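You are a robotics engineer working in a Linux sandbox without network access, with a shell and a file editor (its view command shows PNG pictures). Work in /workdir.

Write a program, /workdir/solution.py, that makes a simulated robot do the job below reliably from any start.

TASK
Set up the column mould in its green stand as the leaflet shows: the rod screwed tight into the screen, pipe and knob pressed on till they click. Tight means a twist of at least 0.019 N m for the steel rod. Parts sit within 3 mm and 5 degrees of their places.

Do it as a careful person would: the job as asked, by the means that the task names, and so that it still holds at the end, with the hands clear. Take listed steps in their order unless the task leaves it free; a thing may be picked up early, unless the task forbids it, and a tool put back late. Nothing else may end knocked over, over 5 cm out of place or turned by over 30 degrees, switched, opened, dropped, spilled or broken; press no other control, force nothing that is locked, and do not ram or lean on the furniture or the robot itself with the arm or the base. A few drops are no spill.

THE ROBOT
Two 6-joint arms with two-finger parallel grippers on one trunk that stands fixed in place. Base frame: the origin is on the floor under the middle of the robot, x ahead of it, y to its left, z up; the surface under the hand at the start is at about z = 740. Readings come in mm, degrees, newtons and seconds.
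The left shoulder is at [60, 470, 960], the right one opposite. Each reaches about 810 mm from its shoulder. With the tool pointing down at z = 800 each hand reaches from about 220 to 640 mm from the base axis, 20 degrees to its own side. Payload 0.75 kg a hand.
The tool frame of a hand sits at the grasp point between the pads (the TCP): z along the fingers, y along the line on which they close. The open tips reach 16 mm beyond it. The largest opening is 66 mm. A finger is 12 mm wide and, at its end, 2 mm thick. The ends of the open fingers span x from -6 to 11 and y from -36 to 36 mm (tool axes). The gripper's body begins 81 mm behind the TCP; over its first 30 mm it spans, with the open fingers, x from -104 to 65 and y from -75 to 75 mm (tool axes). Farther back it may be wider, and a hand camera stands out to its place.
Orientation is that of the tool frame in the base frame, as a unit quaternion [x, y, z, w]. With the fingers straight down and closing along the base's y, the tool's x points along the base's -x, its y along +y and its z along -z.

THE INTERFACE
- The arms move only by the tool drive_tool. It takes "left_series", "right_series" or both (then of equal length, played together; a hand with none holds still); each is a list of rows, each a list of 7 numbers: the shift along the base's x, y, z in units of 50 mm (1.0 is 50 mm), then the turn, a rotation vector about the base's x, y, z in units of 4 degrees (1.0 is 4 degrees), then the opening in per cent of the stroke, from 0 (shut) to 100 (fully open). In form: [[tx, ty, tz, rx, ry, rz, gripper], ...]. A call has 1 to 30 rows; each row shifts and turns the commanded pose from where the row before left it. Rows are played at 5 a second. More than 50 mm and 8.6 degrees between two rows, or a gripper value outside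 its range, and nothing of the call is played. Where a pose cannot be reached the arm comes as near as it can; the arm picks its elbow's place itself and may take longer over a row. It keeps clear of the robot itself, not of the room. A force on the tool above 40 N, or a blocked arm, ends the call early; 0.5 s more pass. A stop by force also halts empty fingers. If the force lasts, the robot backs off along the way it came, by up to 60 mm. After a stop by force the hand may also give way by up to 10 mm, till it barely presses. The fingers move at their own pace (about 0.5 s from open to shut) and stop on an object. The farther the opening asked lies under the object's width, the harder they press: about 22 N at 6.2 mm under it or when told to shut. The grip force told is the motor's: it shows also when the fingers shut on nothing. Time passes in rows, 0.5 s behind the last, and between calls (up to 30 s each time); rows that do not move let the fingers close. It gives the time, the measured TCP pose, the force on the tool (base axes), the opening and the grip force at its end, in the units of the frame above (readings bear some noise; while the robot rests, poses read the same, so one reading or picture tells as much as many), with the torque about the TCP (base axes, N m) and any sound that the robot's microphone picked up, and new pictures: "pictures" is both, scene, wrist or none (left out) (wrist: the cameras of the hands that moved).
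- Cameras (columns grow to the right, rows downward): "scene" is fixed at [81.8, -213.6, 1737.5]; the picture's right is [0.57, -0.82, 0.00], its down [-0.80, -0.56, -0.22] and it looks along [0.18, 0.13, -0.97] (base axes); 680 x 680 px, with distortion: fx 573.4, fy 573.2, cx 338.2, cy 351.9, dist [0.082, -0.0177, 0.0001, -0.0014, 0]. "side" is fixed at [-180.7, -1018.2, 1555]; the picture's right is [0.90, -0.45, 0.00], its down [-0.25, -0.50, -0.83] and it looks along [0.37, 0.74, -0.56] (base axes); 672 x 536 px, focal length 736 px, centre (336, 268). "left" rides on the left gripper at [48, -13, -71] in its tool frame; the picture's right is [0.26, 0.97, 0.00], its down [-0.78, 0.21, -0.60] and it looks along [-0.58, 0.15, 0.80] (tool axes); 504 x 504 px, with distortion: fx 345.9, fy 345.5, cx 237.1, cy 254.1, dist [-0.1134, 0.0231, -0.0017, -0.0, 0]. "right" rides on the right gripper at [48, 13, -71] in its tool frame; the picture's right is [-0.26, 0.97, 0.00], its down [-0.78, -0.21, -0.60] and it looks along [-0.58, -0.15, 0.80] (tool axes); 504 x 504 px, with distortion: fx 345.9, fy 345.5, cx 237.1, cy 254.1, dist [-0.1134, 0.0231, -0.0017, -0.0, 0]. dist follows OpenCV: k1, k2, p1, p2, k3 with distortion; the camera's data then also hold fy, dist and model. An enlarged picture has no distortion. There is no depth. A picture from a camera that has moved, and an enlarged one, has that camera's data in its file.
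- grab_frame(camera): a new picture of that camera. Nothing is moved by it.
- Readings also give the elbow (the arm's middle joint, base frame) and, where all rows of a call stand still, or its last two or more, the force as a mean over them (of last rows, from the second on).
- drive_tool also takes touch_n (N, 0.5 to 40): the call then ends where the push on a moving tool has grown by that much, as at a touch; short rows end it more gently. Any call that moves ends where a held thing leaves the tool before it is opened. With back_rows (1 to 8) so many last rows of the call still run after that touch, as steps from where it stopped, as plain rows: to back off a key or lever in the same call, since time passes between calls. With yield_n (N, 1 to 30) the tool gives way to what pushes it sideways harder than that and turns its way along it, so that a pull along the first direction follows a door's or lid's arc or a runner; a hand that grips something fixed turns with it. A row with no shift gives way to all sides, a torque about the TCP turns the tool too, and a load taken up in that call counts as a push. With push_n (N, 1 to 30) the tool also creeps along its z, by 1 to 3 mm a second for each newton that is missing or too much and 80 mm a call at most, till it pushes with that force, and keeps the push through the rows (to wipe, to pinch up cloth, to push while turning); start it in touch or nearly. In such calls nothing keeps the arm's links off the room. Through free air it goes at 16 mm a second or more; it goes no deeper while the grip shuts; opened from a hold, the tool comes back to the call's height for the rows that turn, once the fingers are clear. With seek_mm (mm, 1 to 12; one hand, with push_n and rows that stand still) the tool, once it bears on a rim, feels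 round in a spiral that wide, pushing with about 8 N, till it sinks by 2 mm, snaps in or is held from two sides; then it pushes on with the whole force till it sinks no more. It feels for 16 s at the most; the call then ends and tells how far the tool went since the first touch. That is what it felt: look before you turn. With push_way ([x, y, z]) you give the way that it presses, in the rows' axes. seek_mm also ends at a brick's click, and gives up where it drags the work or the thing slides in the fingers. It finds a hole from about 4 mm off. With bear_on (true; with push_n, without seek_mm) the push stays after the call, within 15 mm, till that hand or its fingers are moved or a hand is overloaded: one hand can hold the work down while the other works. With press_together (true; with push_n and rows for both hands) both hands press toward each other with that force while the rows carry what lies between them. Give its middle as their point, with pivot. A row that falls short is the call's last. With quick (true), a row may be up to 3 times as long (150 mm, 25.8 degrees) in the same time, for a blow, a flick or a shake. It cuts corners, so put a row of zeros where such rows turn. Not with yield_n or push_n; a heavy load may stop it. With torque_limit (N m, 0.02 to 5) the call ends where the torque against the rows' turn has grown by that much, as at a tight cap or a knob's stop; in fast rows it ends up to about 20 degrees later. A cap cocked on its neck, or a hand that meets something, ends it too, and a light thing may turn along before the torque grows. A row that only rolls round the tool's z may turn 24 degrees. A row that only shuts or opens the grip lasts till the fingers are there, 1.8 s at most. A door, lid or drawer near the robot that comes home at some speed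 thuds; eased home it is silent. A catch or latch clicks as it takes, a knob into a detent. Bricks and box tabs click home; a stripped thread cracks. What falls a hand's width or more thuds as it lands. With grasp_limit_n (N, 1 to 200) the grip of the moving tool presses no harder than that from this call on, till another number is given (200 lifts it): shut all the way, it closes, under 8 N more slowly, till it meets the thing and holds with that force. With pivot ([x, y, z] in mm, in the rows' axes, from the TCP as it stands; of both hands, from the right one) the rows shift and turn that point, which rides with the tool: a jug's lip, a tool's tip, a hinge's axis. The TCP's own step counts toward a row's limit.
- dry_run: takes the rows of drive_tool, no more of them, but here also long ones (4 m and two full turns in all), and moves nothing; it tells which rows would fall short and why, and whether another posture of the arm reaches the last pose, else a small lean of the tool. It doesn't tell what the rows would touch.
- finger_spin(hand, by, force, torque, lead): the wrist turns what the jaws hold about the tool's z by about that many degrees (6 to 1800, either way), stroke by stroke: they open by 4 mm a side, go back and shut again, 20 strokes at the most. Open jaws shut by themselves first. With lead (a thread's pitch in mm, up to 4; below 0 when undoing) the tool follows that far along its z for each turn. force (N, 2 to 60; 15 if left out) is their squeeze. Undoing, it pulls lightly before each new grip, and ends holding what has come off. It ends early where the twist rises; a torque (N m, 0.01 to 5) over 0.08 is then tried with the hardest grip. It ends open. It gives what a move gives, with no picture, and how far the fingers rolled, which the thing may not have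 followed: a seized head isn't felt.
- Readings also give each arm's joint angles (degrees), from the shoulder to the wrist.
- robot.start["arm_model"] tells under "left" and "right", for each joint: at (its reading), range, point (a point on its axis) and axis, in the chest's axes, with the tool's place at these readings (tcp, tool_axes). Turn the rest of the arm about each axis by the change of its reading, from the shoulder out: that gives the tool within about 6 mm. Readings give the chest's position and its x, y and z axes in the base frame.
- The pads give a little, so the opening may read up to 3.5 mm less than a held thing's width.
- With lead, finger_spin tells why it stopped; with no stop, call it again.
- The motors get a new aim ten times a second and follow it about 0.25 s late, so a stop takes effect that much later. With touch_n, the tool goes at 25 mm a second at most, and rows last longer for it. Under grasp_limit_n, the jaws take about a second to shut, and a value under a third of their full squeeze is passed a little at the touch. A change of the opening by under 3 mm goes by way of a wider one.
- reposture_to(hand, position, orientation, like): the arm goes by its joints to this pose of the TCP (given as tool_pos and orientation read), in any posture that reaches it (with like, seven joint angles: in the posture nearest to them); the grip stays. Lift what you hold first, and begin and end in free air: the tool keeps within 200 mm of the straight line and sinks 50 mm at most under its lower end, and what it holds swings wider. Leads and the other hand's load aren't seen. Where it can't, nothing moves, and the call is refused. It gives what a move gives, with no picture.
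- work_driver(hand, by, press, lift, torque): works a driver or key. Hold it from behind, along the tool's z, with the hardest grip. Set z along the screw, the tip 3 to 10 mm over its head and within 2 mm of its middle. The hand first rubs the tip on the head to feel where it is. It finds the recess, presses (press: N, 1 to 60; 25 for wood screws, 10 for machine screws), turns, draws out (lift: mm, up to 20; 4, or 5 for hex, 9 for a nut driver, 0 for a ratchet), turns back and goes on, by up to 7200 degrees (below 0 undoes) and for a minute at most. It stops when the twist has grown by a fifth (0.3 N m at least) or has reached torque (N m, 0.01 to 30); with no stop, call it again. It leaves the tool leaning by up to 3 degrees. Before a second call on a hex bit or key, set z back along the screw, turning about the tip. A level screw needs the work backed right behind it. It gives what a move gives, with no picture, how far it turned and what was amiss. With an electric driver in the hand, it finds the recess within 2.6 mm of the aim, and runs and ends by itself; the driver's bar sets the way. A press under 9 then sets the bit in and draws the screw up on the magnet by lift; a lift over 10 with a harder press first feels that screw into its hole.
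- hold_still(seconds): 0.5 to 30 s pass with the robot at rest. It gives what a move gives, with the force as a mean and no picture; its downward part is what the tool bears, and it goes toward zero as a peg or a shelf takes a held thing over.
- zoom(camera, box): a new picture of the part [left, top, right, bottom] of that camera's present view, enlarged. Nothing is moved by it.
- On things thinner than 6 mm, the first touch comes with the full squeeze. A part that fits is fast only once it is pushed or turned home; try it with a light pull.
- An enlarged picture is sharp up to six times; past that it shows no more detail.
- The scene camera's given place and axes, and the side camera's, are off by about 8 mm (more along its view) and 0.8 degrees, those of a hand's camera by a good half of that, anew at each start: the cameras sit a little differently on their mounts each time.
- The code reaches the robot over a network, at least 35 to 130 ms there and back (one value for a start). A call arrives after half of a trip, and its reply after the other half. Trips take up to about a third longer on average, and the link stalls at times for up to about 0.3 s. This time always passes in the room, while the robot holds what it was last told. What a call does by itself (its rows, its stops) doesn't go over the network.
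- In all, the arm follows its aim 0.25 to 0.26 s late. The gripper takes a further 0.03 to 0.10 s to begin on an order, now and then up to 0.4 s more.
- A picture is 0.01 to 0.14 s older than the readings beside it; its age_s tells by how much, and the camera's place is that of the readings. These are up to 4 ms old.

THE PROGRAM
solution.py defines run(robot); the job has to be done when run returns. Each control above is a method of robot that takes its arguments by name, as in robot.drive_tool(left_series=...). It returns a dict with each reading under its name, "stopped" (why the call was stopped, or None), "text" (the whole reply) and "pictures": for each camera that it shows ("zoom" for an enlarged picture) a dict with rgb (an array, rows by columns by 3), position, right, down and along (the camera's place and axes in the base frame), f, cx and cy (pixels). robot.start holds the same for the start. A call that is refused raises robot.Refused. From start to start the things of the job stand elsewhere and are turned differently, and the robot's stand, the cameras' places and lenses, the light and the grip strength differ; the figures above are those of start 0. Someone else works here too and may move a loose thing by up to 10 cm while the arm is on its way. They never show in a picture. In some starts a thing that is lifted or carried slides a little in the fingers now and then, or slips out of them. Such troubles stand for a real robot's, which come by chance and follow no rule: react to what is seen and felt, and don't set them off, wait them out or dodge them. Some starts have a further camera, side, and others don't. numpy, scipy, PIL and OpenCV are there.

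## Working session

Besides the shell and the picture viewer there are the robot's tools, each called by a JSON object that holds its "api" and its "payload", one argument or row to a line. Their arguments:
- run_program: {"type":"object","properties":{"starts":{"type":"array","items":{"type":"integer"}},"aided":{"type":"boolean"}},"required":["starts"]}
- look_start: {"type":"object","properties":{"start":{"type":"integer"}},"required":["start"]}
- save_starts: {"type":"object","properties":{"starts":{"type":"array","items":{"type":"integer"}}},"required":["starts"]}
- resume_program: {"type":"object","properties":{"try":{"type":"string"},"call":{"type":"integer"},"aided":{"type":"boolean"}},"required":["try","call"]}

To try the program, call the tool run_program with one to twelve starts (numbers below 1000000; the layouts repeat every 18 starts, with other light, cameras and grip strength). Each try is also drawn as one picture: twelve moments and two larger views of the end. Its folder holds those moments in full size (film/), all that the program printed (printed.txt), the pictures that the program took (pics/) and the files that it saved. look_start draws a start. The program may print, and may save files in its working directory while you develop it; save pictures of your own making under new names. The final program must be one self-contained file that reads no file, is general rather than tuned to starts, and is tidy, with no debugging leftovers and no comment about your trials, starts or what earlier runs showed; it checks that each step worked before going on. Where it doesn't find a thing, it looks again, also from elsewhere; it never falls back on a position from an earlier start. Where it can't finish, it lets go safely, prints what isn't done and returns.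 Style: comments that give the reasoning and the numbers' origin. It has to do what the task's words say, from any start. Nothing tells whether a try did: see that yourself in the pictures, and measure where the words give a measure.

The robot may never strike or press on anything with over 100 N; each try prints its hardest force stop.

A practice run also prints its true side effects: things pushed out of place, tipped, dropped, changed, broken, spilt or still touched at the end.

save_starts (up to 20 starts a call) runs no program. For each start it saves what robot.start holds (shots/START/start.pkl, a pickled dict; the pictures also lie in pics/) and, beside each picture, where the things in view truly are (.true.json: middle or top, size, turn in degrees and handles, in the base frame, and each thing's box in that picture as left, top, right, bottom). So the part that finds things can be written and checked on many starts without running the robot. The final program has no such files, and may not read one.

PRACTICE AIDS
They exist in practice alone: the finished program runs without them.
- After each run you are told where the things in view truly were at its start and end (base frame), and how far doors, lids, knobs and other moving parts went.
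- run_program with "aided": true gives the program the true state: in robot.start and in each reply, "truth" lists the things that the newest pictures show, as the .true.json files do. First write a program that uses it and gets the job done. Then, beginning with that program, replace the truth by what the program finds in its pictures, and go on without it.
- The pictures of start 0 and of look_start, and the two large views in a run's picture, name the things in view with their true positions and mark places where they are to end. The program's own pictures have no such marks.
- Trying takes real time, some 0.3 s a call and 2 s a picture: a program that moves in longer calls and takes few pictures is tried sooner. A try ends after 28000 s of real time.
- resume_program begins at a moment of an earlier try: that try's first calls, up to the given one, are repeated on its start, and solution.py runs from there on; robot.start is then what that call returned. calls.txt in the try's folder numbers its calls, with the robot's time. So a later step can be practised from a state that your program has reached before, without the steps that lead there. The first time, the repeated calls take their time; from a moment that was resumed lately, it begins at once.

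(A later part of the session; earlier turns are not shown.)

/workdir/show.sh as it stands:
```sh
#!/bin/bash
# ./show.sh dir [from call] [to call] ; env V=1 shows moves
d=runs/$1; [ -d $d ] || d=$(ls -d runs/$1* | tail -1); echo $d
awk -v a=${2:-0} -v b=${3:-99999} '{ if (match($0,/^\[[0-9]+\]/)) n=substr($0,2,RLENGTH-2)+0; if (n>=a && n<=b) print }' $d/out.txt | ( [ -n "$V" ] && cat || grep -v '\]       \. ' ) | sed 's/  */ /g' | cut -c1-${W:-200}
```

```bash
cd /workdir; V=1 W=160 ./show.sh 035_start16 268 400 | sed 's/ F \[[^]]*\]//; s/ y[-0-9.]*;/;/' 
```

```text
runs/035_start16
[268] . move right [ 280.1 -47.1 1002.2] err [-2.2 -1.5 -7.7] 1.0
[269] . move right [282.1 -43.6 970.5] err [-0.2 2. 0.6] 0.7
[270] fit rod [281.7 -45.1 804.8] tilt [0.4 0.6] q 1.00 n 72 moved [ 0.3 0.1 -0.8] | rod [280.0, -46.0] z805.0 t1 y-63.0
[270] load rod pinch [ 1.7 0.5 -0.3] h 154.4 axis [-9.2 -0.1] w 6.8
[270] fit mould to screen [283.3 -47.3 739.8] tilt [-1.2 -1.7] q 0.95 n 187 moved [ 0.8 -1.3 -0.2] | stand [281.0, -48.0] z740.0 t0 y-74.0
[270] skew right [-1.1 1.3 -0. ]
[271] fit rod [278. -50.2 805.6] tilt [1.5 2.2] q 0.99 n 116 moved [-0.2 -0.2 0.7] | rod [280.0, -46.0] z805.0 t1 y-63.0
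[271] load rod pinch [ 1.1 0.3 -0.2] h 153.7 axis [-9.1 -0.1] w 6.8
[271] fit mould to screen [278.4 -53.8 740.4] tilt [ 0.2 -0.6] q 0.82 n 288 moved [-0.1 0.3 0.3] | stand [281.0, -48.0] z740.0 t0 y-74.0
[272] fit screen [278.5 -53.7 758.7] tilt [ 0.2 -0.6] q 0.90 n 115 moved [0. 0.3 0.4] | screen [281.0, -50.0] z758.0 t0 y-96.0
[273] . move right [278.9 -54.4 963.8] err [ 0.5 -0.5 -1.6] 0.2
[274] . rod miss [0.2 0.2] h 57.0 tilt 0.4 push -10.5 Tz -0.02 w 6.8 | rod [279.0, -54.0] z797.0 t2 y-63.0
[275] . rod miss [-0.3 -1.5] h 53.8 tilt 0.6 push -11.4 Tz 0.0 w 6.8 | rod [279.0, -55.0] z794.0 t2 y-63.0
[276] . rod miss [ 0.7 -0.5] h 52.5 tilt 0.4 push -10.7 Tz -0.06 w 6.8 | rod [279.0, -55.0] z792.0 t2 y-63.0
[277] . rod miss [ 0.3 -0.5] h 49.6 tilt 0.3 push -9.3 Tz -0.02 w 6.8 | rod [279.0, -55.0] z789.0 t3 y-63.0
[278] . rod miss [0.8 0.8] h 49.4 tilt 0.3 push -9.4 Tz 0.0 w 6.8 | rod [279.0, -54.0] z789.0 t3 y-63.0
[279] . rod miss [-0. -0.2] h 46.7 tilt 0.2 push -9.0 Tz -0.02 w 6.8 | rod [279.0, -55.0] z787.0 t3 y-63.0
[279] feed rod to 47: 46.7 miss [-0. -0.2] push -9.0 | rod [279.0, -55.0] z787.0 t3 y-63.0
[280] fit rod [278.5 -54.3 787.2] tilt [ 0. -0.7] q 0.97 n 116 moved [-0.1 -0.1 0.1] | rod [279.0, -55.0] z787.0 t3 y-63.0
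[280] load rod pinch [ 1. 0.3 -0.2] h 153.6 axis [-9.1 -0.1] w 6.8
[280] fit mould to screen [278.5 -52.9 739.3] tilt [ 0.2 -0.9] q 0.79 n 314 moved [ 0.1 0.9 -1.1] | stand [281.0, -48.0] z740.0 t0 y-74.0
[281] fit screen [278.5 -53.2 757.6] tilt [ 0.2 -0.9] q 0.77 n 115 moved [-0.1 -0.1 0.3] | screen [281.0, -50.0] z758.0 t0 y-96.0
[282] . rod miss [0.5 0.3] h 47.7 tilt 0.3 push -8.4 Tz 0.0 w 6.8 | rod [279.0, -55.0] z786.0 t3 y-63.0
[283] . rod miss [ 0.4 -0.2] h 45.9 tilt 0.3 push -7.2 Tz 0.0 w 6.8 | rod [279.0, -55.0] z785.0 t3 y-63.0
[284] . rod miss [ 0.6 -0.5] h 45.9 tilt 0.4 push -6.3 Tz 0.04 w 6.8 | rod [279.0, -55.0] z785.0 t3 y-63.0
[285] . rod miss [-1. 0.2] h 45.8 tilt 0.1 push -4.1 Tz -0.05 w 6.8 | rod [278.0, -54.0] z785.0 t3 y-63.0
[286] . rod miss [-1.2 0.5] h 45.7 tilt 0.2 push -4.1 Tz -0.01 w 6.8 | rod [278.0, -54.0] z785.0 t3 y-63.0
[287] . rod miss [-1.1 1.1] h 45.5 tilt 0.3 push -2.4 Tz -0.05 w 6.8 | rod [278.0, -54.0] z784.0 t3 y-63.0
[288] . rod miss [0. 0.1] h 45.5 tilt 0.2 push -1.7 Tz -0.06 w 6.8 | rod [279.0, -55.0] z784.0 t3 y-63.0
[289] . rod miss [ 0.4 -0.4] h 44.6 tilt 0.1 push -2.0 Tz 0.01 w 6.8 | rod [279.0, -55.0] z783.0 t3 y-62.0
[290] . rod miss [-0.9 -2.8] h 41.3 tilt 0.5 push -2.9 Tz 0.0 w 6.8 | rod [279.0, -57.0] z780.0 t2 y-62.0
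[291] . rod miss [-0.8 -2.8] h 40.9 tilt 0.6 push -0.3 Tz -0.01 w 6.8 | rod [279.0, -57.0] z780.0 t2 y-62.0
[292] . rod miss [-0.6 -2.5] h 40.7 tilt 0.6 push 3.1 Tz -0.01 w 6.8 | rod [279.0, -56.0] z779.0 t2 y-62.0
[293] . rod miss [1.3 1.5] h 40.9 tilt 0.1 push 2.1 Tz 0.01 w 6.8 | rod [280.0, -55.0] z780.0 t2 y-62.0
[294] . rod miss [1.7 2. ] h 40.7 tilt 0.2 push 1.5 Tz -0.04 w 6.8 | rod [280.0, -55.0] z779.0 t2 y-62.0
[295] . rod miss [1.7 2.1] h 40.6 tilt 0.2 push 3.3 Tz 0.02 w 6.8 | rod [280.0, -54.0] z779.0 t2 y-62.0
[295] feed rod to 35: 40.6 miss [1.7 2.1] push 3.3 | rod [280.0, -54.0] z779.0 t2 y-62.0
[296] fit rod [278.5 -54.7 780.2] tilt [0.7 0.1] q 1.00 n 142 moved [-1.7 -3.1 0.3] | rod [280.0, -54.0] z779.0 t2 y-62.0
[296] load rod pinch [ 0.7 0.2 -0.1] h 153.3 axis [-10.4 -0.1] w 6.8
[297] . rod miss [ 2.5 -0.5] h 40.9 tilt 0.2 push 4.9 Tz 0.03 w 6.8 | rod [280.0, -55.0] z779.0 t2; screen [282.0, -48.0] z757.0 t0 y-
[298] . rod miss [ 3.7 -1.8] h 41.1 tilt 1.5 push 4.8 Tz 0.07 w 6.8 | rod [280.0, -54.0] z779.0 t3; screen [282.0, -48.0] z757.0 t0 y-
[299] . rod miss [ 1. -2.8] h 41.5 tilt 2.1 push 3.1 Tz 0.06 w 6.8 | rod [279.0, -52.0] z779.0 t2; screen [282.0, -48.0] z757.0 t0 y-10
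[300] . move right [278.5 -53.4 954.6] err [ 0.2 0. -4.8] 0.5
[301] fit rod [280.1 -57.1 790.1] tilt [-0.7 1.2] q 0.99 n 137 moved [1.2 0.3 0.1] | rod [279.0, -53.0] z789.0 t2 y-173.0
[301] load rod pinch [ 0.9 0.3 -0.2] h 153.2 axis [-10.3 -0.6] w 6.8
[302] fit cup [278.2 -52.7 756.1] tilt [1. 1.7] q 1.00 n 90 moved [-0.2 0.5 2.8] | cup [281.0, -47.0] z754.0 t0 y138.0
[302] fit screen [278.9 -54.2 759.1] tilt [1.2 1.5] q 1.00 n 75 moved [-1.5 3.3 -5. ] | screen [282.0, -49.0] z758.0 t0 y-101.0
[302] lift test (array([ 0.7, -1.6, 0. ]), np.float64(2.9715303161366067)) (array([ 2. , -5.2, 0.1]), np.float64(12.874572571928587)) (t=383.6)
[303] . move right [280.4 -56.9 950.2] err [ 0.6 -0.1 -4.4] 2.0
[304] . move right [279. -54.6 960.9] err [ 0.7 -1. -0.9] 0.5
[305] . rod miss [-0.2 -1.3] h 57.5 tilt 1.1 push -7.9 Tz 0.02 w 6.8 | rod [279.0, -54.0] z796.0 t2 y-56.0
[306] . rod miss [1. 1.2] h 56.1 tilt 0.7 push -9.6 Tz -0.02 w 6.8 | rod [280.0, -53.0] z795.0 t2 y-56.0
[307] . rod miss [0.3 0.9] h 53.6 tilt 0.6 push -8.4 Tz 0.01 w 6.8 | rod [279.0, -53.0] z792.0 t2 y-56.0
[308] . rod miss [-1.3 -0.3] h 50.3 tilt 0.6 push -8.3 Tz -0.02 w 6.8 | rod [278.0, -54.0] z789.0 t2 y-56.0
[309] . rod miss [-0.2 -0.2] h 48.9 tilt 0.5 push -8.3 Tz 0.0 w 6.8 | rod [279.0, -54.0] z787.0 t2 y-56.0
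[310] . rod miss [-0.5 -0.1] h 46.9 tilt 0.3 push -8.6 Tz 0.0 w 6.8 | rod [279.0, -54.0] z785.0 t2 y-56.0
[310] feed rod to 47: 46.9 miss [-0.5 -0.1] push -8.6 | rod [279.0, -54.0] z785.0 t2 y-56.0
[311] fit rod [278.7 -54.1 786. ] tilt [ 0.1 -0.4] q 1.00 n 120 moved [ 0.7 -0.3 -0.2] | rod [279.0, -55.0] z785.0 t2 y-56.0
[311] load rod pinch [ 1.1 0.3 -0.2] h 153.4 axis [-10.3 -0.3] w 6.8
[311] fit mould to screen [278.5 -52.1 740.7] tilt [ 0.8 -0.5] q 0.75 n 304 moved [0. 0.8 1.4] | stand [281.0, -48.0] z740.0 t0 y-74.0
[312] fit screen [278.7 -52.2 758.6] tilt [ 0.8 -0.5] q 0.79 n 110 moved [ 0. 0.1 -0. ] | screen [282.0, -49.0] z758.0 t0 y-101.0
[313] . rod miss [ 0.9 -0.2] h 45.0 tilt 0.8 push -6.1 Tz 0.05 w 6.8 | rod [280.0, -54.0] z785.0 t3 y-56.0
[314] . rod miss [-0.4 0.5] h 43.8 tilt 0.7 push -5.7 Tz -0.01 w 6.8 | rod [279.0, -53.0] z784.0 t3 y-56.0
[315] . rod miss [-0.9 0.6] h 43.8 tilt 0.6 push -5.1 Tz 0.0 w 6.8 | rod [279.0, -53.0] z784.0 t3 y-56.0
[316] . rod miss [-0.8 0.6] h 43.8 tilt 0.6 push -3.3 Tz 0.01 w 6.8 | rod [279.0, -53.0] z784.0 t3 y-56.0
[317] . rod miss [-0.7 -1.9] h 43.9 tilt 0.2 push -2.4 Tz 0.02 w 6.8 | rod [280.0, -55.0] z784.0 t2 y-56.0
[318] . rod miss [-0.9 -2. ] h 42.5 tilt 0.1 push -0.0 Tz -0.03 w 6.8 | rod [280.0, -55.0] z783.0 t2 y-56.0
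[319] . rod miss [ 0.9 -2.6] h 39.8 tilt 0.3 push -0.5 Tz -0.01 w 6.8 | rod [281.0, -55.0] z780.0 t2 y-56.0
[320] . rod miss [ 1. -2.1] h 39.4 tilt 0.3 push 1.4 Tz -0.02 w 6.8 | rod [281.0, -55.0] z780.0 t2 y-56.0
[321] . rod miss [ 0.9 -0.1] h 39.4 tilt 0.1 push 1.7 Tz -0.01 w 6.8 | rod [281.0, -54.0] z780.0 t2 y-56.0
[322] . rod miss [1.2 0.5] h 39.3 tilt 0.2 push 3.1 Tz -0.01 w 6.8 | rod [281.0, -53.0] z779.0 t2 y-56.0
[322] feed rod to 35: 39.3 miss [1.2 0.5] push 3.1 | rod [281.0, -53.0] z779.0 t2 y-56.0
[323] fit rod [280.6 -53.9 780.2] tilt [0.4 0.2] q 0.97 n 138 moved [ 0.3 -2. 0.2] | rod [281.0, -53.0] z779.0 t2 y-56.0
[323] load rod pinch [ 0.9 0.3 -0.2] h 153.2 axis [-10.9 0.2] w 6.8
[324] . rod miss [4.5 1.9] h 39.9 tilt 1.1 push 3.0 Tz 0.11 w 6.8 | rod [282.0, -51.0] z779.0 t1; screen [283.0, -47.0] z758.0 t0 y-1
[325] . rod miss [5. 1.2] h 40.2 tilt 1.8 push 7.0 Tz 0.11 w 6.8 | rod [281.0, -49.0] z779.0 t1; screen [283.0, -48.0] z757.0 t1 y-1
[326] . rod miss [ 2.2 -1.3] h 40.0 tilt 2.4 push 4.8 Tz 0.12 w 6.8 | rod [281.0, -48.0] z779.0 t1; screen [282.0, -48.0] z757.0 t1 
[327] . move right [280.1 -48.4 955.9] err [-0.5 0.5 -3.2] 0.8
[328] fit rod [278.2 -52.8 791.7] tilt [0.6 1.4] q 0.99 n 140 moved [-0.9 1.4 0.2] | rod [279.0, -48.0] z790.0 t1 y-171.0
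[328] load rod pinch [ 0.9 0.3 -0.2] h 152.9 axis [-11.5 0.1] w 6.8
[329] fit cup [278.3 -52.8 756.5] tilt [1. 1.6] q 0.98 n 102 moved [-0.3 -0.7 1.9] | cup [281.0, -47.0] z754.0 t0 y138.0
[329] fit screen [278. -53.3 770.2] tilt [0.5 1.7] q 1.00 n 97 moved [ 0. -0. 4.5] | screen [280.0, -48.0] z769.0 t1 y-104.0
[329] lift test (array([-0.6, -0.9, 0. ]), np.float64(13.61373380649986)) (array([-0.6, -0.9, 0. ]), np.float64(14.115449458544953)) (t=411.8)
[330] . rod miss [-0.2 0.3] h 36.6 tilt 0.6 push -12.0 Tz 0.02 w 6.8 | rod [280.0, -47.0] z792.0 t1 y-171.0
[331] . rod miss [-1. 0.5] h 37.3 tilt 0.5 push -12.3 Tz 0.08 w 6.8 | rod [279.0, -47.0] z792.0 t0 y-170.0
[332] . rod miss [0.3 0.3] h 38.1 tilt 0.5 push -8.6 Tz 0.04 w 6.8 | rod [281.0, -47.0] z793.0 t1 y-171.0
[333] . rod miss [ 0.8 -0.1] h 38.5 tilt 0.5 push -7.4 Tz 0.04 w 6.8 | rod [281.0, -47.0] z794.0 t1 y-170.0
[334] . rod miss [0.7 0.1] h 39.3 tilt 0.5 push -6.0 Tz 0.08 w 6.8 | rod [281.0, -47.0] z794.0 t1 y-170.0
[335] . rod miss [1.4 1.3] h 43.0 tilt 0.7 push -2.9 Tz 0.03 w 6.8 | rod [282.0, -46.0] z798.0 t1 y-171.0
[336] . rod miss [-0.1 0.5] h 42.5 tilt 0.4 push -2.2 Tz 0.05 w 6.8 | rod [281.0, -46.0] z798.0 t0 y-171.0
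[337] . rod miss [-0.1 0.5] h 42.5 tilt 0.4 push -1.5 Tz -0.08 w 6.8 | rod [281.0, -46.0] z798.0 t0 y-171.0
[338] . rod miss [-1.1 -1.7] h 38.9 tilt 0.3 push -2.1 Tz 0.05 w 6.8 | rod [280.0, -48.0] z794.0 t1 y-170.0
[339] . rod miss [-0.8 -2.1] h 38.2 tilt 0.5 push -0.7 Tz -0.05 w 6.8 | rod [280.0, -48.0] z793.0 t1 y-170.0
[340] . rod miss [0. 0.7] h 36.7 tilt 0.1 push -1.2 Tz -0.05 w 6.8 | rod [281.0, -46.0] z792.0 t0 y-170.0
[341] . rod miss [0.4 1.6] h 35.6 tilt 0.1 push -2.2 Tz -0.06 w 6.8 | rod [281.0, -45.0] z791.0 t0 y-170.0
[342] . rod miss [-0.1 0.5] h 32.8 tilt 0.1 push -2.3 Tz -0.05 w 6.8 | rod [281.0, -46.0] z788.0 t0 y-170.0
[343] . rod miss [0.2 1. ] h 31.4 tilt 0.1 push -1.7 Tz -0.07 w 6.8 | rod [281.0, -46.0] z786.0 t0 y-170.0
[344] . rod miss [-0.4 0. ] h 27.9 tilt 0.1 push -2.8 Tz -0.04 w 6.8 | rod [281.0, -47.0] z783.0 t0 y-170.0
[345] . rod miss [-0.2 0.2] h 26.0 tilt 0.1 push -2.0 Tz -0.04 w 6.8 | rod [280.0, -47.0] z781.0 t0 y-170.0
[346] . rod miss [-0.1 -0.8] h 25.3 tilt 0.1 push -1.0 Tz -0.07 w 6.8 | rod [281.0, -48.0] z780.0 t0 y-171.0
[347] . rod miss [-0.1 0. ] h 24.8 tilt 0.1 push -0.4 Tz -0.04 w 6.8 | rod [281.0, -47.0] z780.0 t0 y-171.0
[348] . rod miss [1.2 0.6] h 24.1 tilt 0.2 push 3.5 Tz -0.04 w 6.8 | rod [281.0, -47.0] z779.0 t0 y-171.0
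[349] . rod miss [1.3 0.7] h 24.2 tilt 0.2 push 2.6 Tz 0.04 w 6.8 | rod [281.0, -47.0] z779.0 t0 y-171.0
[350] . rod miss [1.3 0.2] h 24.1 tilt 0.2 push 5.0 Tz -0.09 w 6.8 | rod [281.0, -47.0] z779.0 t0 y-171.0
[350] feed rod to 10: 24.1 miss [1.3 0.2] push 5.0 | rod [281.0, -47.0] z779.0 t0 y-171.0
[351] . move right [282.7 -47.4 944.9] err [ 0.2 -0.2 0.1] 0.0
[352] grip right 25 -> 25.1
[353] . move right [282.8 -47.1 982.3] err [ 0. 0.1 -7.8] 0.9
[353] Done: the rod in the screen (t=435.3)
[354] . move right [ 291.9 -151.8 1023.4] err [-0.2 1. 1.1] 0.4
[355] . move right [ 304.3 -311.8 1025.9] err [-1.7 -0.4 3.6] 1.5
[356] . move right [ 319.7 -469.5 1037.9] err [-0.2 0.5 -2.1] 1.5
[357] . move right [ 320.2 -470.9 1038.7] err [ 0.3 -0.9 -1.3] 0.7
[358] survey stand bias [-6.9 -6.6] {'holder': [-2, 2], 'stand': [2, 1], 'pipe': [-3, 0], 'guide': [-1, 5], 'collar': [-1, -2], 'knob': [-3, 1]}
[359] . move right [ 311. -364.8 1026.1] err [-0.3 -0.4 -1.9] 0.4
[360] . move right [ 296.1 -201.8 1009.2] err [-1.8 2.8 -2.8] 0.3
[361] . move right [285.3 -43.9 989.5] err [ 0.8 0.9 -6.5] 0.7
[362] . move right [285. -44. 990.2] err [ 0.5 0.8 -5.8] 0.7
[363] fit mould to rod [277.9 -54. 742.4] tilt [0.8 1.2] q 0.88 n 283 moved [-5.3 -6.6 2.4] | stand [281.0, -48.0] z740.0 t0 y-74.0
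[363] skew right [ 0.1 0.5 -0. ]
[373] . move right [278.4 -50.6 976.1] err [-0.2 0.1 -5. ] 0.6
[374] fit rod [281.6 -48.9 780. ] tilt [0.1 0.2] q 0.95 n 221 moved [0.2 0. 2.8] | rod [282.0, -48.0] z779.0 t0 y-171.0
[375] . rod miss [-0.8 -0.4] h 183.4 tilt 0.2 push -10.0 Tz -0.02 w 25.9 | rod [282.0, -48.0] z779.0 t0 y-171.0
[376] . rod miss [-1.1 -0.5] h 179.7 tilt 0.2 push -10.1 Tz 0.01 w 25.9 | rod [282.0, -48.0] z779.0 t0 y-171.0
[377] . rod miss [-1.2 -0. ] h 179.7 tilt 0.3 push -7.3 Tz -0.05 w 25.9 | rod [282.0, -48.0] z779.0 t0 y-171.0
[378] . rod miss [-1.1 -0.1] h 178.6 tilt 0.3 push -6.5 Tz -0.02 w 25.9 | rod [282.0, -48.0] z779.0 t0 y-171.0
[379] . rod miss [-1.1 -0.1] h 178.6 tilt 0.3 push -3.9 Tz -0.01 w 25.9 | rod [282.0, -48.0] z779.0 t0 y-171.0
[380] . rod miss [-0.5 -0.4] h 178.2 tilt 0.4 push -1.6 Tz -0.01 w 25.9 | rod [282.0, -48.0] z779.0 t0 y-171.0
[381] . rod miss [-0.7 -0.9] h 173.8 tilt 0.3 push -2.5 Tz 0.03 w 25.9 | rod [282.0, -48.0] z779.0 t0 y-171.0
[382] . rod miss [-0.1 -0.2] h 173.4 tilt 0.1 push 0.9 Tz -0.05 w 25.9 | rod [282.0, -48.0] z779.0 t0 y-171.0
[383] . rod miss [-0.1 -0.3] h 168.3 tilt 0.4 push -1.0 Tz 0.0 w 25.9 | rod [282.0, -48.0] z779.0 t0 y-171.0
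[384] . rod miss [0.2 0.2] h 166.0 tilt 0.3 push -0.3 Tz -0.04 w 25.9 | rod [282.0, -48.0] z779.0 t0 y-171.0
[385] . rod miss [ 0.1 -0.3] h 162.2 tilt 0.3 push 0.8 Tz 0.02 w 25.9 | rod [282.0, -48.0] z779.0 t0 y-171.0
[386] . rod miss [-0.3 -0.6] h 158.2 tilt 0.3 push 0.4 Tz 0.0 w 25.9 | rod [282.0, -48.0] z779.0 t0 y-171.0
[387] . rod miss [ 0.1 -0. ] h 154.7 tilt 0.3 push 0.4 Tz -0.02 w 25.9 | rod [282.0, -48.0] z779.0 t0 y-171.0
[387] feed rod to 155: 154.7 miss [ 0.1 -0. ] push 0.4 | rod [282.0, -48.0] z779.0 t0 y-171.0
[388] grip right 0 -> 7.1
[389] . rod miss [0.6 0.1] h 155.9 tilt 2.0 push 1.7 Tz -0.04 w 7.0 | rod [283.0, -48.0] z779.0 t0 y-171.0
[390] . rod miss [0.9 0.2] h 155.9 tilt 1.6 push 3.9 Tz -0.02 w 7.0 | rod [283.0, -48.0] z779.0 t0 y-171.0
[390] feed rod to 143: 155.9 miss [0.9 0.2] push 3.9 | rod [283.0, -48.0] z779.0 t0 y-171.0
[391] . rod miss [ 0.2 -1.1] h 156.0 tilt 1.1 push 3.3 Tz 0.06 w 7.0 | rod [282.0, -49.0] z779.0 t0; screen [283.0, -49.0] z758.0 t0 y
[392] . rod miss [ 0.3 -0.6] h 155.7 tilt 1.0 push 4.3 Tz 0.11 w 7.0 | rod [282.0, -50.0] z779.0 t0; screen [283.0, -49.0] z758.0 t0 
[393] . rod miss [-0. -1.3] h 155.6 tilt 0.8 push 4.6 Tz 0.03 w 7.0 | rod [282.0, -50.0] z779.0 t0; screen [282.0, -50.0] z757.0 t0 y-
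[394] . rod miss [1.2 0.5] h 155.5 tilt 0.6 push 4.2 Tz 0.05 w 7.0 | rod [282.0, -49.0] z779.0 t0; screen [282.0, -49.0] z757.0 t0 y-105
[395] . rod miss [1.4 1.8] h 155.2 tilt 0.3 push 4.2 Tz 0.03 w 7.0 | rod [281.0, -48.0] z778.0 t1; screen [281.0, -49.0] z757.0 t1 y-10
[396] . rod miss [0.9 0.9] h 155.1 tilt 0.5 push 4.1 Tz 0.01 w 7.0 | rod [281.0, -48.0] z778.0 t0; screen [281.0, -48.0] z757.0 t0 y-1
[397] . rod miss [0.8 0.8] h 154.7 tilt 0.3 push 3.3 Tz 0.02 w 7.0 | rod [281.0, -47.0] z778.0 t0; screen [281.0, -48.0] z757.0 t0 y-1
[398] . rod miss [-0.3 0.3] h 154.6 tilt 0.3 push 4.0 Tz 0.0 w 7.0 | rod [281.0, -47.0] z778.0 t0; screen [281.0, -47.0] z757.0 t0 y-
[398] twists [0.039] (t=505.4)
[399] . move right [280.4 -51.2 943. ] err [-0.7 -0.6 0.2] 0.1
[400] grip right 27 -> 27.3
```

```bash
cd /workdir; W=160 ./show.sh 035_start16 400 700 | sed 's/ F \[[^]]*\]//' | grep -v 'grip\|skew' | head -90
```

```text
runs/035_start16
[404] fit rod [281. -48.7 779.5] tilt [0.1 0.3] q 0.96 n 224 moved [-0.6 -0.8 2.3] | rod [281.0, -48.0] z779.0 t0 y-121.0
[411] feed rod to 155: 155.5 miss [-0.7 -0.5] push 0.7 | rod [281.0, -48.0] z779.0 t0 y-121.0
[414] feed rod to 143: 157.2 miss [1.4 2.2] push 5.8 | rod [282.0, -46.0] z778.0 t1 y-121.0
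[422] twists [0.039, 0.028] (t=541.3)
[428] fit rod [281. -48.8 778.7] tilt [0. 0.3] q 0.92 n 221 moved [ 0.4 -0.3 1.6] | rod [281.0, -47.0] z778.0 t0 y-71.0
[436] feed rod to 155: 153.9 miss [-0.8 -0.1] push -0.6 | rod [281.0, -47.0] z778.0 t0 y-71.0
[439] feed rod to 143: 154.7 miss [0.8 1.5] push 5.1 | rod [281.0, -47.0] z777.0 t0 y-72.0
[447] twists [0.039, 0.028, 0.02] (t=578.2)
[453] fit rod [280.1 -48.3 777.8] tilt [0.1 0.4] q 0.90 n 222 moved [-0.1 -0.3 0.7] | rod [280.0, -47.0] z777.0 t0 y-23.0
[460] feed rod to 155: 155.4 miss [-0.4 0.4] push -0.4 | rod [280.0, -47.0] z777.0 t0 y-23.0
[464] feed rod to 143: 155.1 miss [0.7 1.7] push 5.4 | rod [281.0, -46.0] z776.0 t1 y-23.0
[472] twists [0.039, 0.028, 0.02, 0.022] (t=615.0)
[478] fit rod [279.9 -47.2 777. ] tilt [0.2 0.4] q 0.91 n 218 moved [-0. -0.4 -0.1] | rod [280.0, -46.0] z776.0 t0 y24.0
[487] feed rod to 155: 154.9 miss [-0.7 0.4] push -0.4 | rod [280.0, -46.0] z776.0 t0 y24.0
[490] feed rod to 143: 153.5 miss [1.2 1.2] push 5.3 | rod [281.0, -45.0] z775.0 t0 y24.0
[498] twists [0.039, 0.028, 0.02, 0.022, 0.029] (t=653.2)
[504] fit rod [280.6 -46.6 776.2] tilt [0.2 0.4] q 0.96 n 205 moved [ 0.2 -0.5 -0.9] | rod [281.0, -45.0] z775.0 t0 y74.0
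[512] feed rod to 155: 155.3 miss [-0.9 -0.6] push -0.7 | rod [281.0, -45.0] z775.0 t0 y74.0
[515] feed rod to 143: 153.6 miss [0.3 1.2] push 5.7 | rod [281.0, -45.0] z775.0 t0 y73.0
[523] twists [0.039, 0.028, 0.02, 0.022, 0.029, 0.065] (t=690.4)
[529] fit rod [281. -44.6 776.4] tilt [0.3 0.3] q 0.93 n 208 moved [ 0.6 1.1 -0.8] | rod [282.0, -43.0] z775.0 t0 y142.0
[537] feed rod to 155: 155.0 miss [-0.4 0.1] push -0.5 | rod [282.0, -43.0] z775.0 t0 y142.0
[540] feed rod to 143: 153.5 miss [0.4 1.4] push 5.7 | rod [282.0, -42.0] z774.0 t0 y142.0
[548] twists [0.039, 0.028, 0.02, 0.022, 0.029, 0.065, 0.065] (t=727.4)
[553] Done: the rod screwed tight (t=738.2)
[558] survey pipe bias [-6.9 -6.6] {'holder': [-2, 2], 'stand': [1, 3], 'pipe': [-3, 0], 'guide': [-1, 5], 'collar': [-1, -2], 'knob': [-3, 1]}
[558] plan pipe [468. 111.2]->[282.4 -45.2] left cost 1.5 lean 25 yaws 0 0
[558] plan pipe [468. 111.2]->[468. 111.2] left cost 0.8 lean 25 yaws 0 0
[563] fit pipe [475.4 113.8 745. ] tilt [-1.3 -0.8] q 0.97 n 151 moved [-0.5 4.5 5. ] | pipe [471.0, 111.0] z740.0 t0 y-31.0
[565] fit pipe [471.4 111.2 743.6] tilt [ 0.1 -0. ] q 1.00 n 267 moved [-0.1 -0. -0.9] | pipe [471.0, 111.0] z740.0 t0 y-31.0
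[573] feed pipe to 97: 97.1 miss [-0.4 -0.2] push -0.1 | pipe [471.0, 111.0] z740.0 t0 y-31.0
[576] fit pipe [468.6 113.4 765.1] tilt [ 0.5 -0.4] q 0.99 n 222 moved [-0.1 0.4 -0. ] | pipe [469.0, 113.0] z761.0 t1 y-30.0
[576] load pipe pinch [ 0.5 -0. -0.2] h 95.9 axis [-24.3 -0.2] w 50.3
[576] viewpoint [ -2.3 118.8 -0.2] doubt 12.21
[580] fit pipe [279. 74. 970.7] tilt [ 0.4 -0.8] q 0.96 n 163 moved [-0.2 0.1 0.1] | pipe [287.0, 78.0] z966.0 t2 y-54.0
[580] load pipe pinch [ 0.4 -0. -0.2] h 95.8 axis [-24.3 -0.2] w 50.3
[580] fit mould to rod [266.7 -52.8 746.6] tilt [1.6 0.6] q 0.83 n 157 moved [-15.7 -7.7 6.6] | stand [281.0, -48.0] z740.0 t0 y-74.0
[581] fit pipe [282.1 75.1 970.7] tilt [-1.2 -1.4] q 1.00 n 210 moved [ 0.1 -0.1 -0.1] | pipe [287.0, 78.0] z967.0 t2 y-54.0
[581] load pipe pinch [ 0.4 -0. -0.2] h 95.9 axis [-24.3 -0.2] w 50.3
[582] fit cup [275.1 -46.7 758.7] tilt [ 0. -0.] q 0.84 n 77 moved [-1. 2.4 -0.4] | cup [281.0, -47.0] z754.0 t0 y126.0
[613] feed pipe to 47: 46.4 miss [0. 1.] push -1.0 | pipe [277.0, -44.0] z788.0 t1 y-56.0
[614] fit pipe [275.2 -45.5 791.6] tilt [ 0.1 -0.2] q 0.96 n 167 moved [-0. 0.2 0.1] | pipe [277.0, -44.0] z787.0 t1 y-56.0
[614] load pipe pinch [ 0.4 -0.1 -0.2] h 95.8 axis [-24.4 -0.2] w 50.3
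[614] fit mould to rod [282.7 -48.8 744. ] tilt [-0.5 0.3] q 0.87 n 195 moved [ 6.5 0.4 -1. ] | stand [281.0, -48.0] z740.0 t0 y-74.0
[615] fit cup [280.2 -48.8 757.8] tilt [-0.6 0.2] q 1.00 n 39 moved [-2.3 -0.1 -0.2] | cup [281.0, -47.0] z754.0 t0 y126.0
[620] feed pipe to 35: 34.0 miss [ 0.1 -0.3] push -1.5 | pipe [281.0, -47.0] z774.0 t1 y-56.0
[627] feed pipe to 10: 21.2 miss [ 2.1 -3. ] push 3.6 | pipe [282.0, -48.0] z761.0 t1 y-56.0
[628] fit pipe [281.4 -49.9 765.1] tilt [-0.4 -0.1] q 0.88 n 224 moved [-0.8 1.9 -0.1] | pipe [282.0, -48.0] z761.0 t1 y-56.0
[628] load pipe pinch [ 0.4 -0. -0.2] h 95.8 axis [-25.6 -0.2] w 50.3
[632] viewpoint [0. 0. 0.] doubt 1.48
[635] fit mould to rod [279.3 -47.2 744.9] tilt [ 0.3 -0.6] q 0.75 n 220 moved [3.2 2. 4.9] | stand [281.0, -48.0] z740.0 t0 y-74.0
[635] fit mould to rod [279.4 -47.2 744.9] tilt [ 0.3 -0.6] q 0.74 n 220 moved [-2.8 -0.4 4.9] | stand [281.0, -48.0] z740.0 t0 y-74.0
[636] fit pipe [281.1 -51.1 766.8] tilt [ 0.4 -4.4] q 0.99 n 226 moved [ 0.6 -1.8 3.2] | pipe [282.0, -52.0] z758.0 t4 y-56.0
[636] inspect pipe [ 0.6 -1.8 0. ] 3.1621114629973306 4.414793025631504 (t=824.9)
[636] Done: the pipe in the cup (t=824.9)
[642] survey stand bias [-6.9 -6.6] {'holder': [-2, 2], 'stand': [-1, 2], 'guide': [-1, 5], 'collar': [-1, -2], 'knob': [-3, 1]}
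[647] fit mould to pipe [281.6 -47.6 744.2] tilt [ 1. -4.1] q 0.68 n 319 moved [ 1.5 -2. 4.2] | stand [281.0, -48.0] z740.0 t0 y-74.0
[647] fit mould to pipe [281.6 -47.6 744.1] tilt [ 1. -4.1] q 0.67 n 322 moved [-4.5 -4. 4.1] | stand [281.0, -48.0] z740.0 t0 y-74.0
[648] fit pipe [285.2 -66.2 762.2] tilt [0.1 0.2] q 0.96 n 134 moved [-0.7 -0.8 -1.1] | pipe [282.0, -52.0] z758.0 t4 y-56.0
[650] fit rod [284.6 -59.6 772.9] tilt [-0.7 4.3] q 0.96 n 203 moved [-1.2 5.8 -7.4] | rod [281.0, -44.0] z775.0 t0 y-78.0
[666] feed rod to 155: 154.4 miss [ 0.3 -0.4] push 1.2 | rod [281.0, -44.0] z775.0 t0 y-78.0
[686] feed rod to 10: 13.3 miss [-0.6 1.1] push 2.0 | rod [284.0, -55.0] z776.0 t5 y-76.0
[690] fit pipe [282.6 -53.8 764.5] tilt [-1. -0.9] q 0.53 n 183 moved [-3.2 11.6 1.2] | pipe [281.0, -47.0] z759.0 t0 y-49.0
[690] Trouble with the pipe pressed home: the pipe is not seen where it should be (t=898.3)
[690] ['run', 'press_pipe', 'measure']
[690] HALT
```

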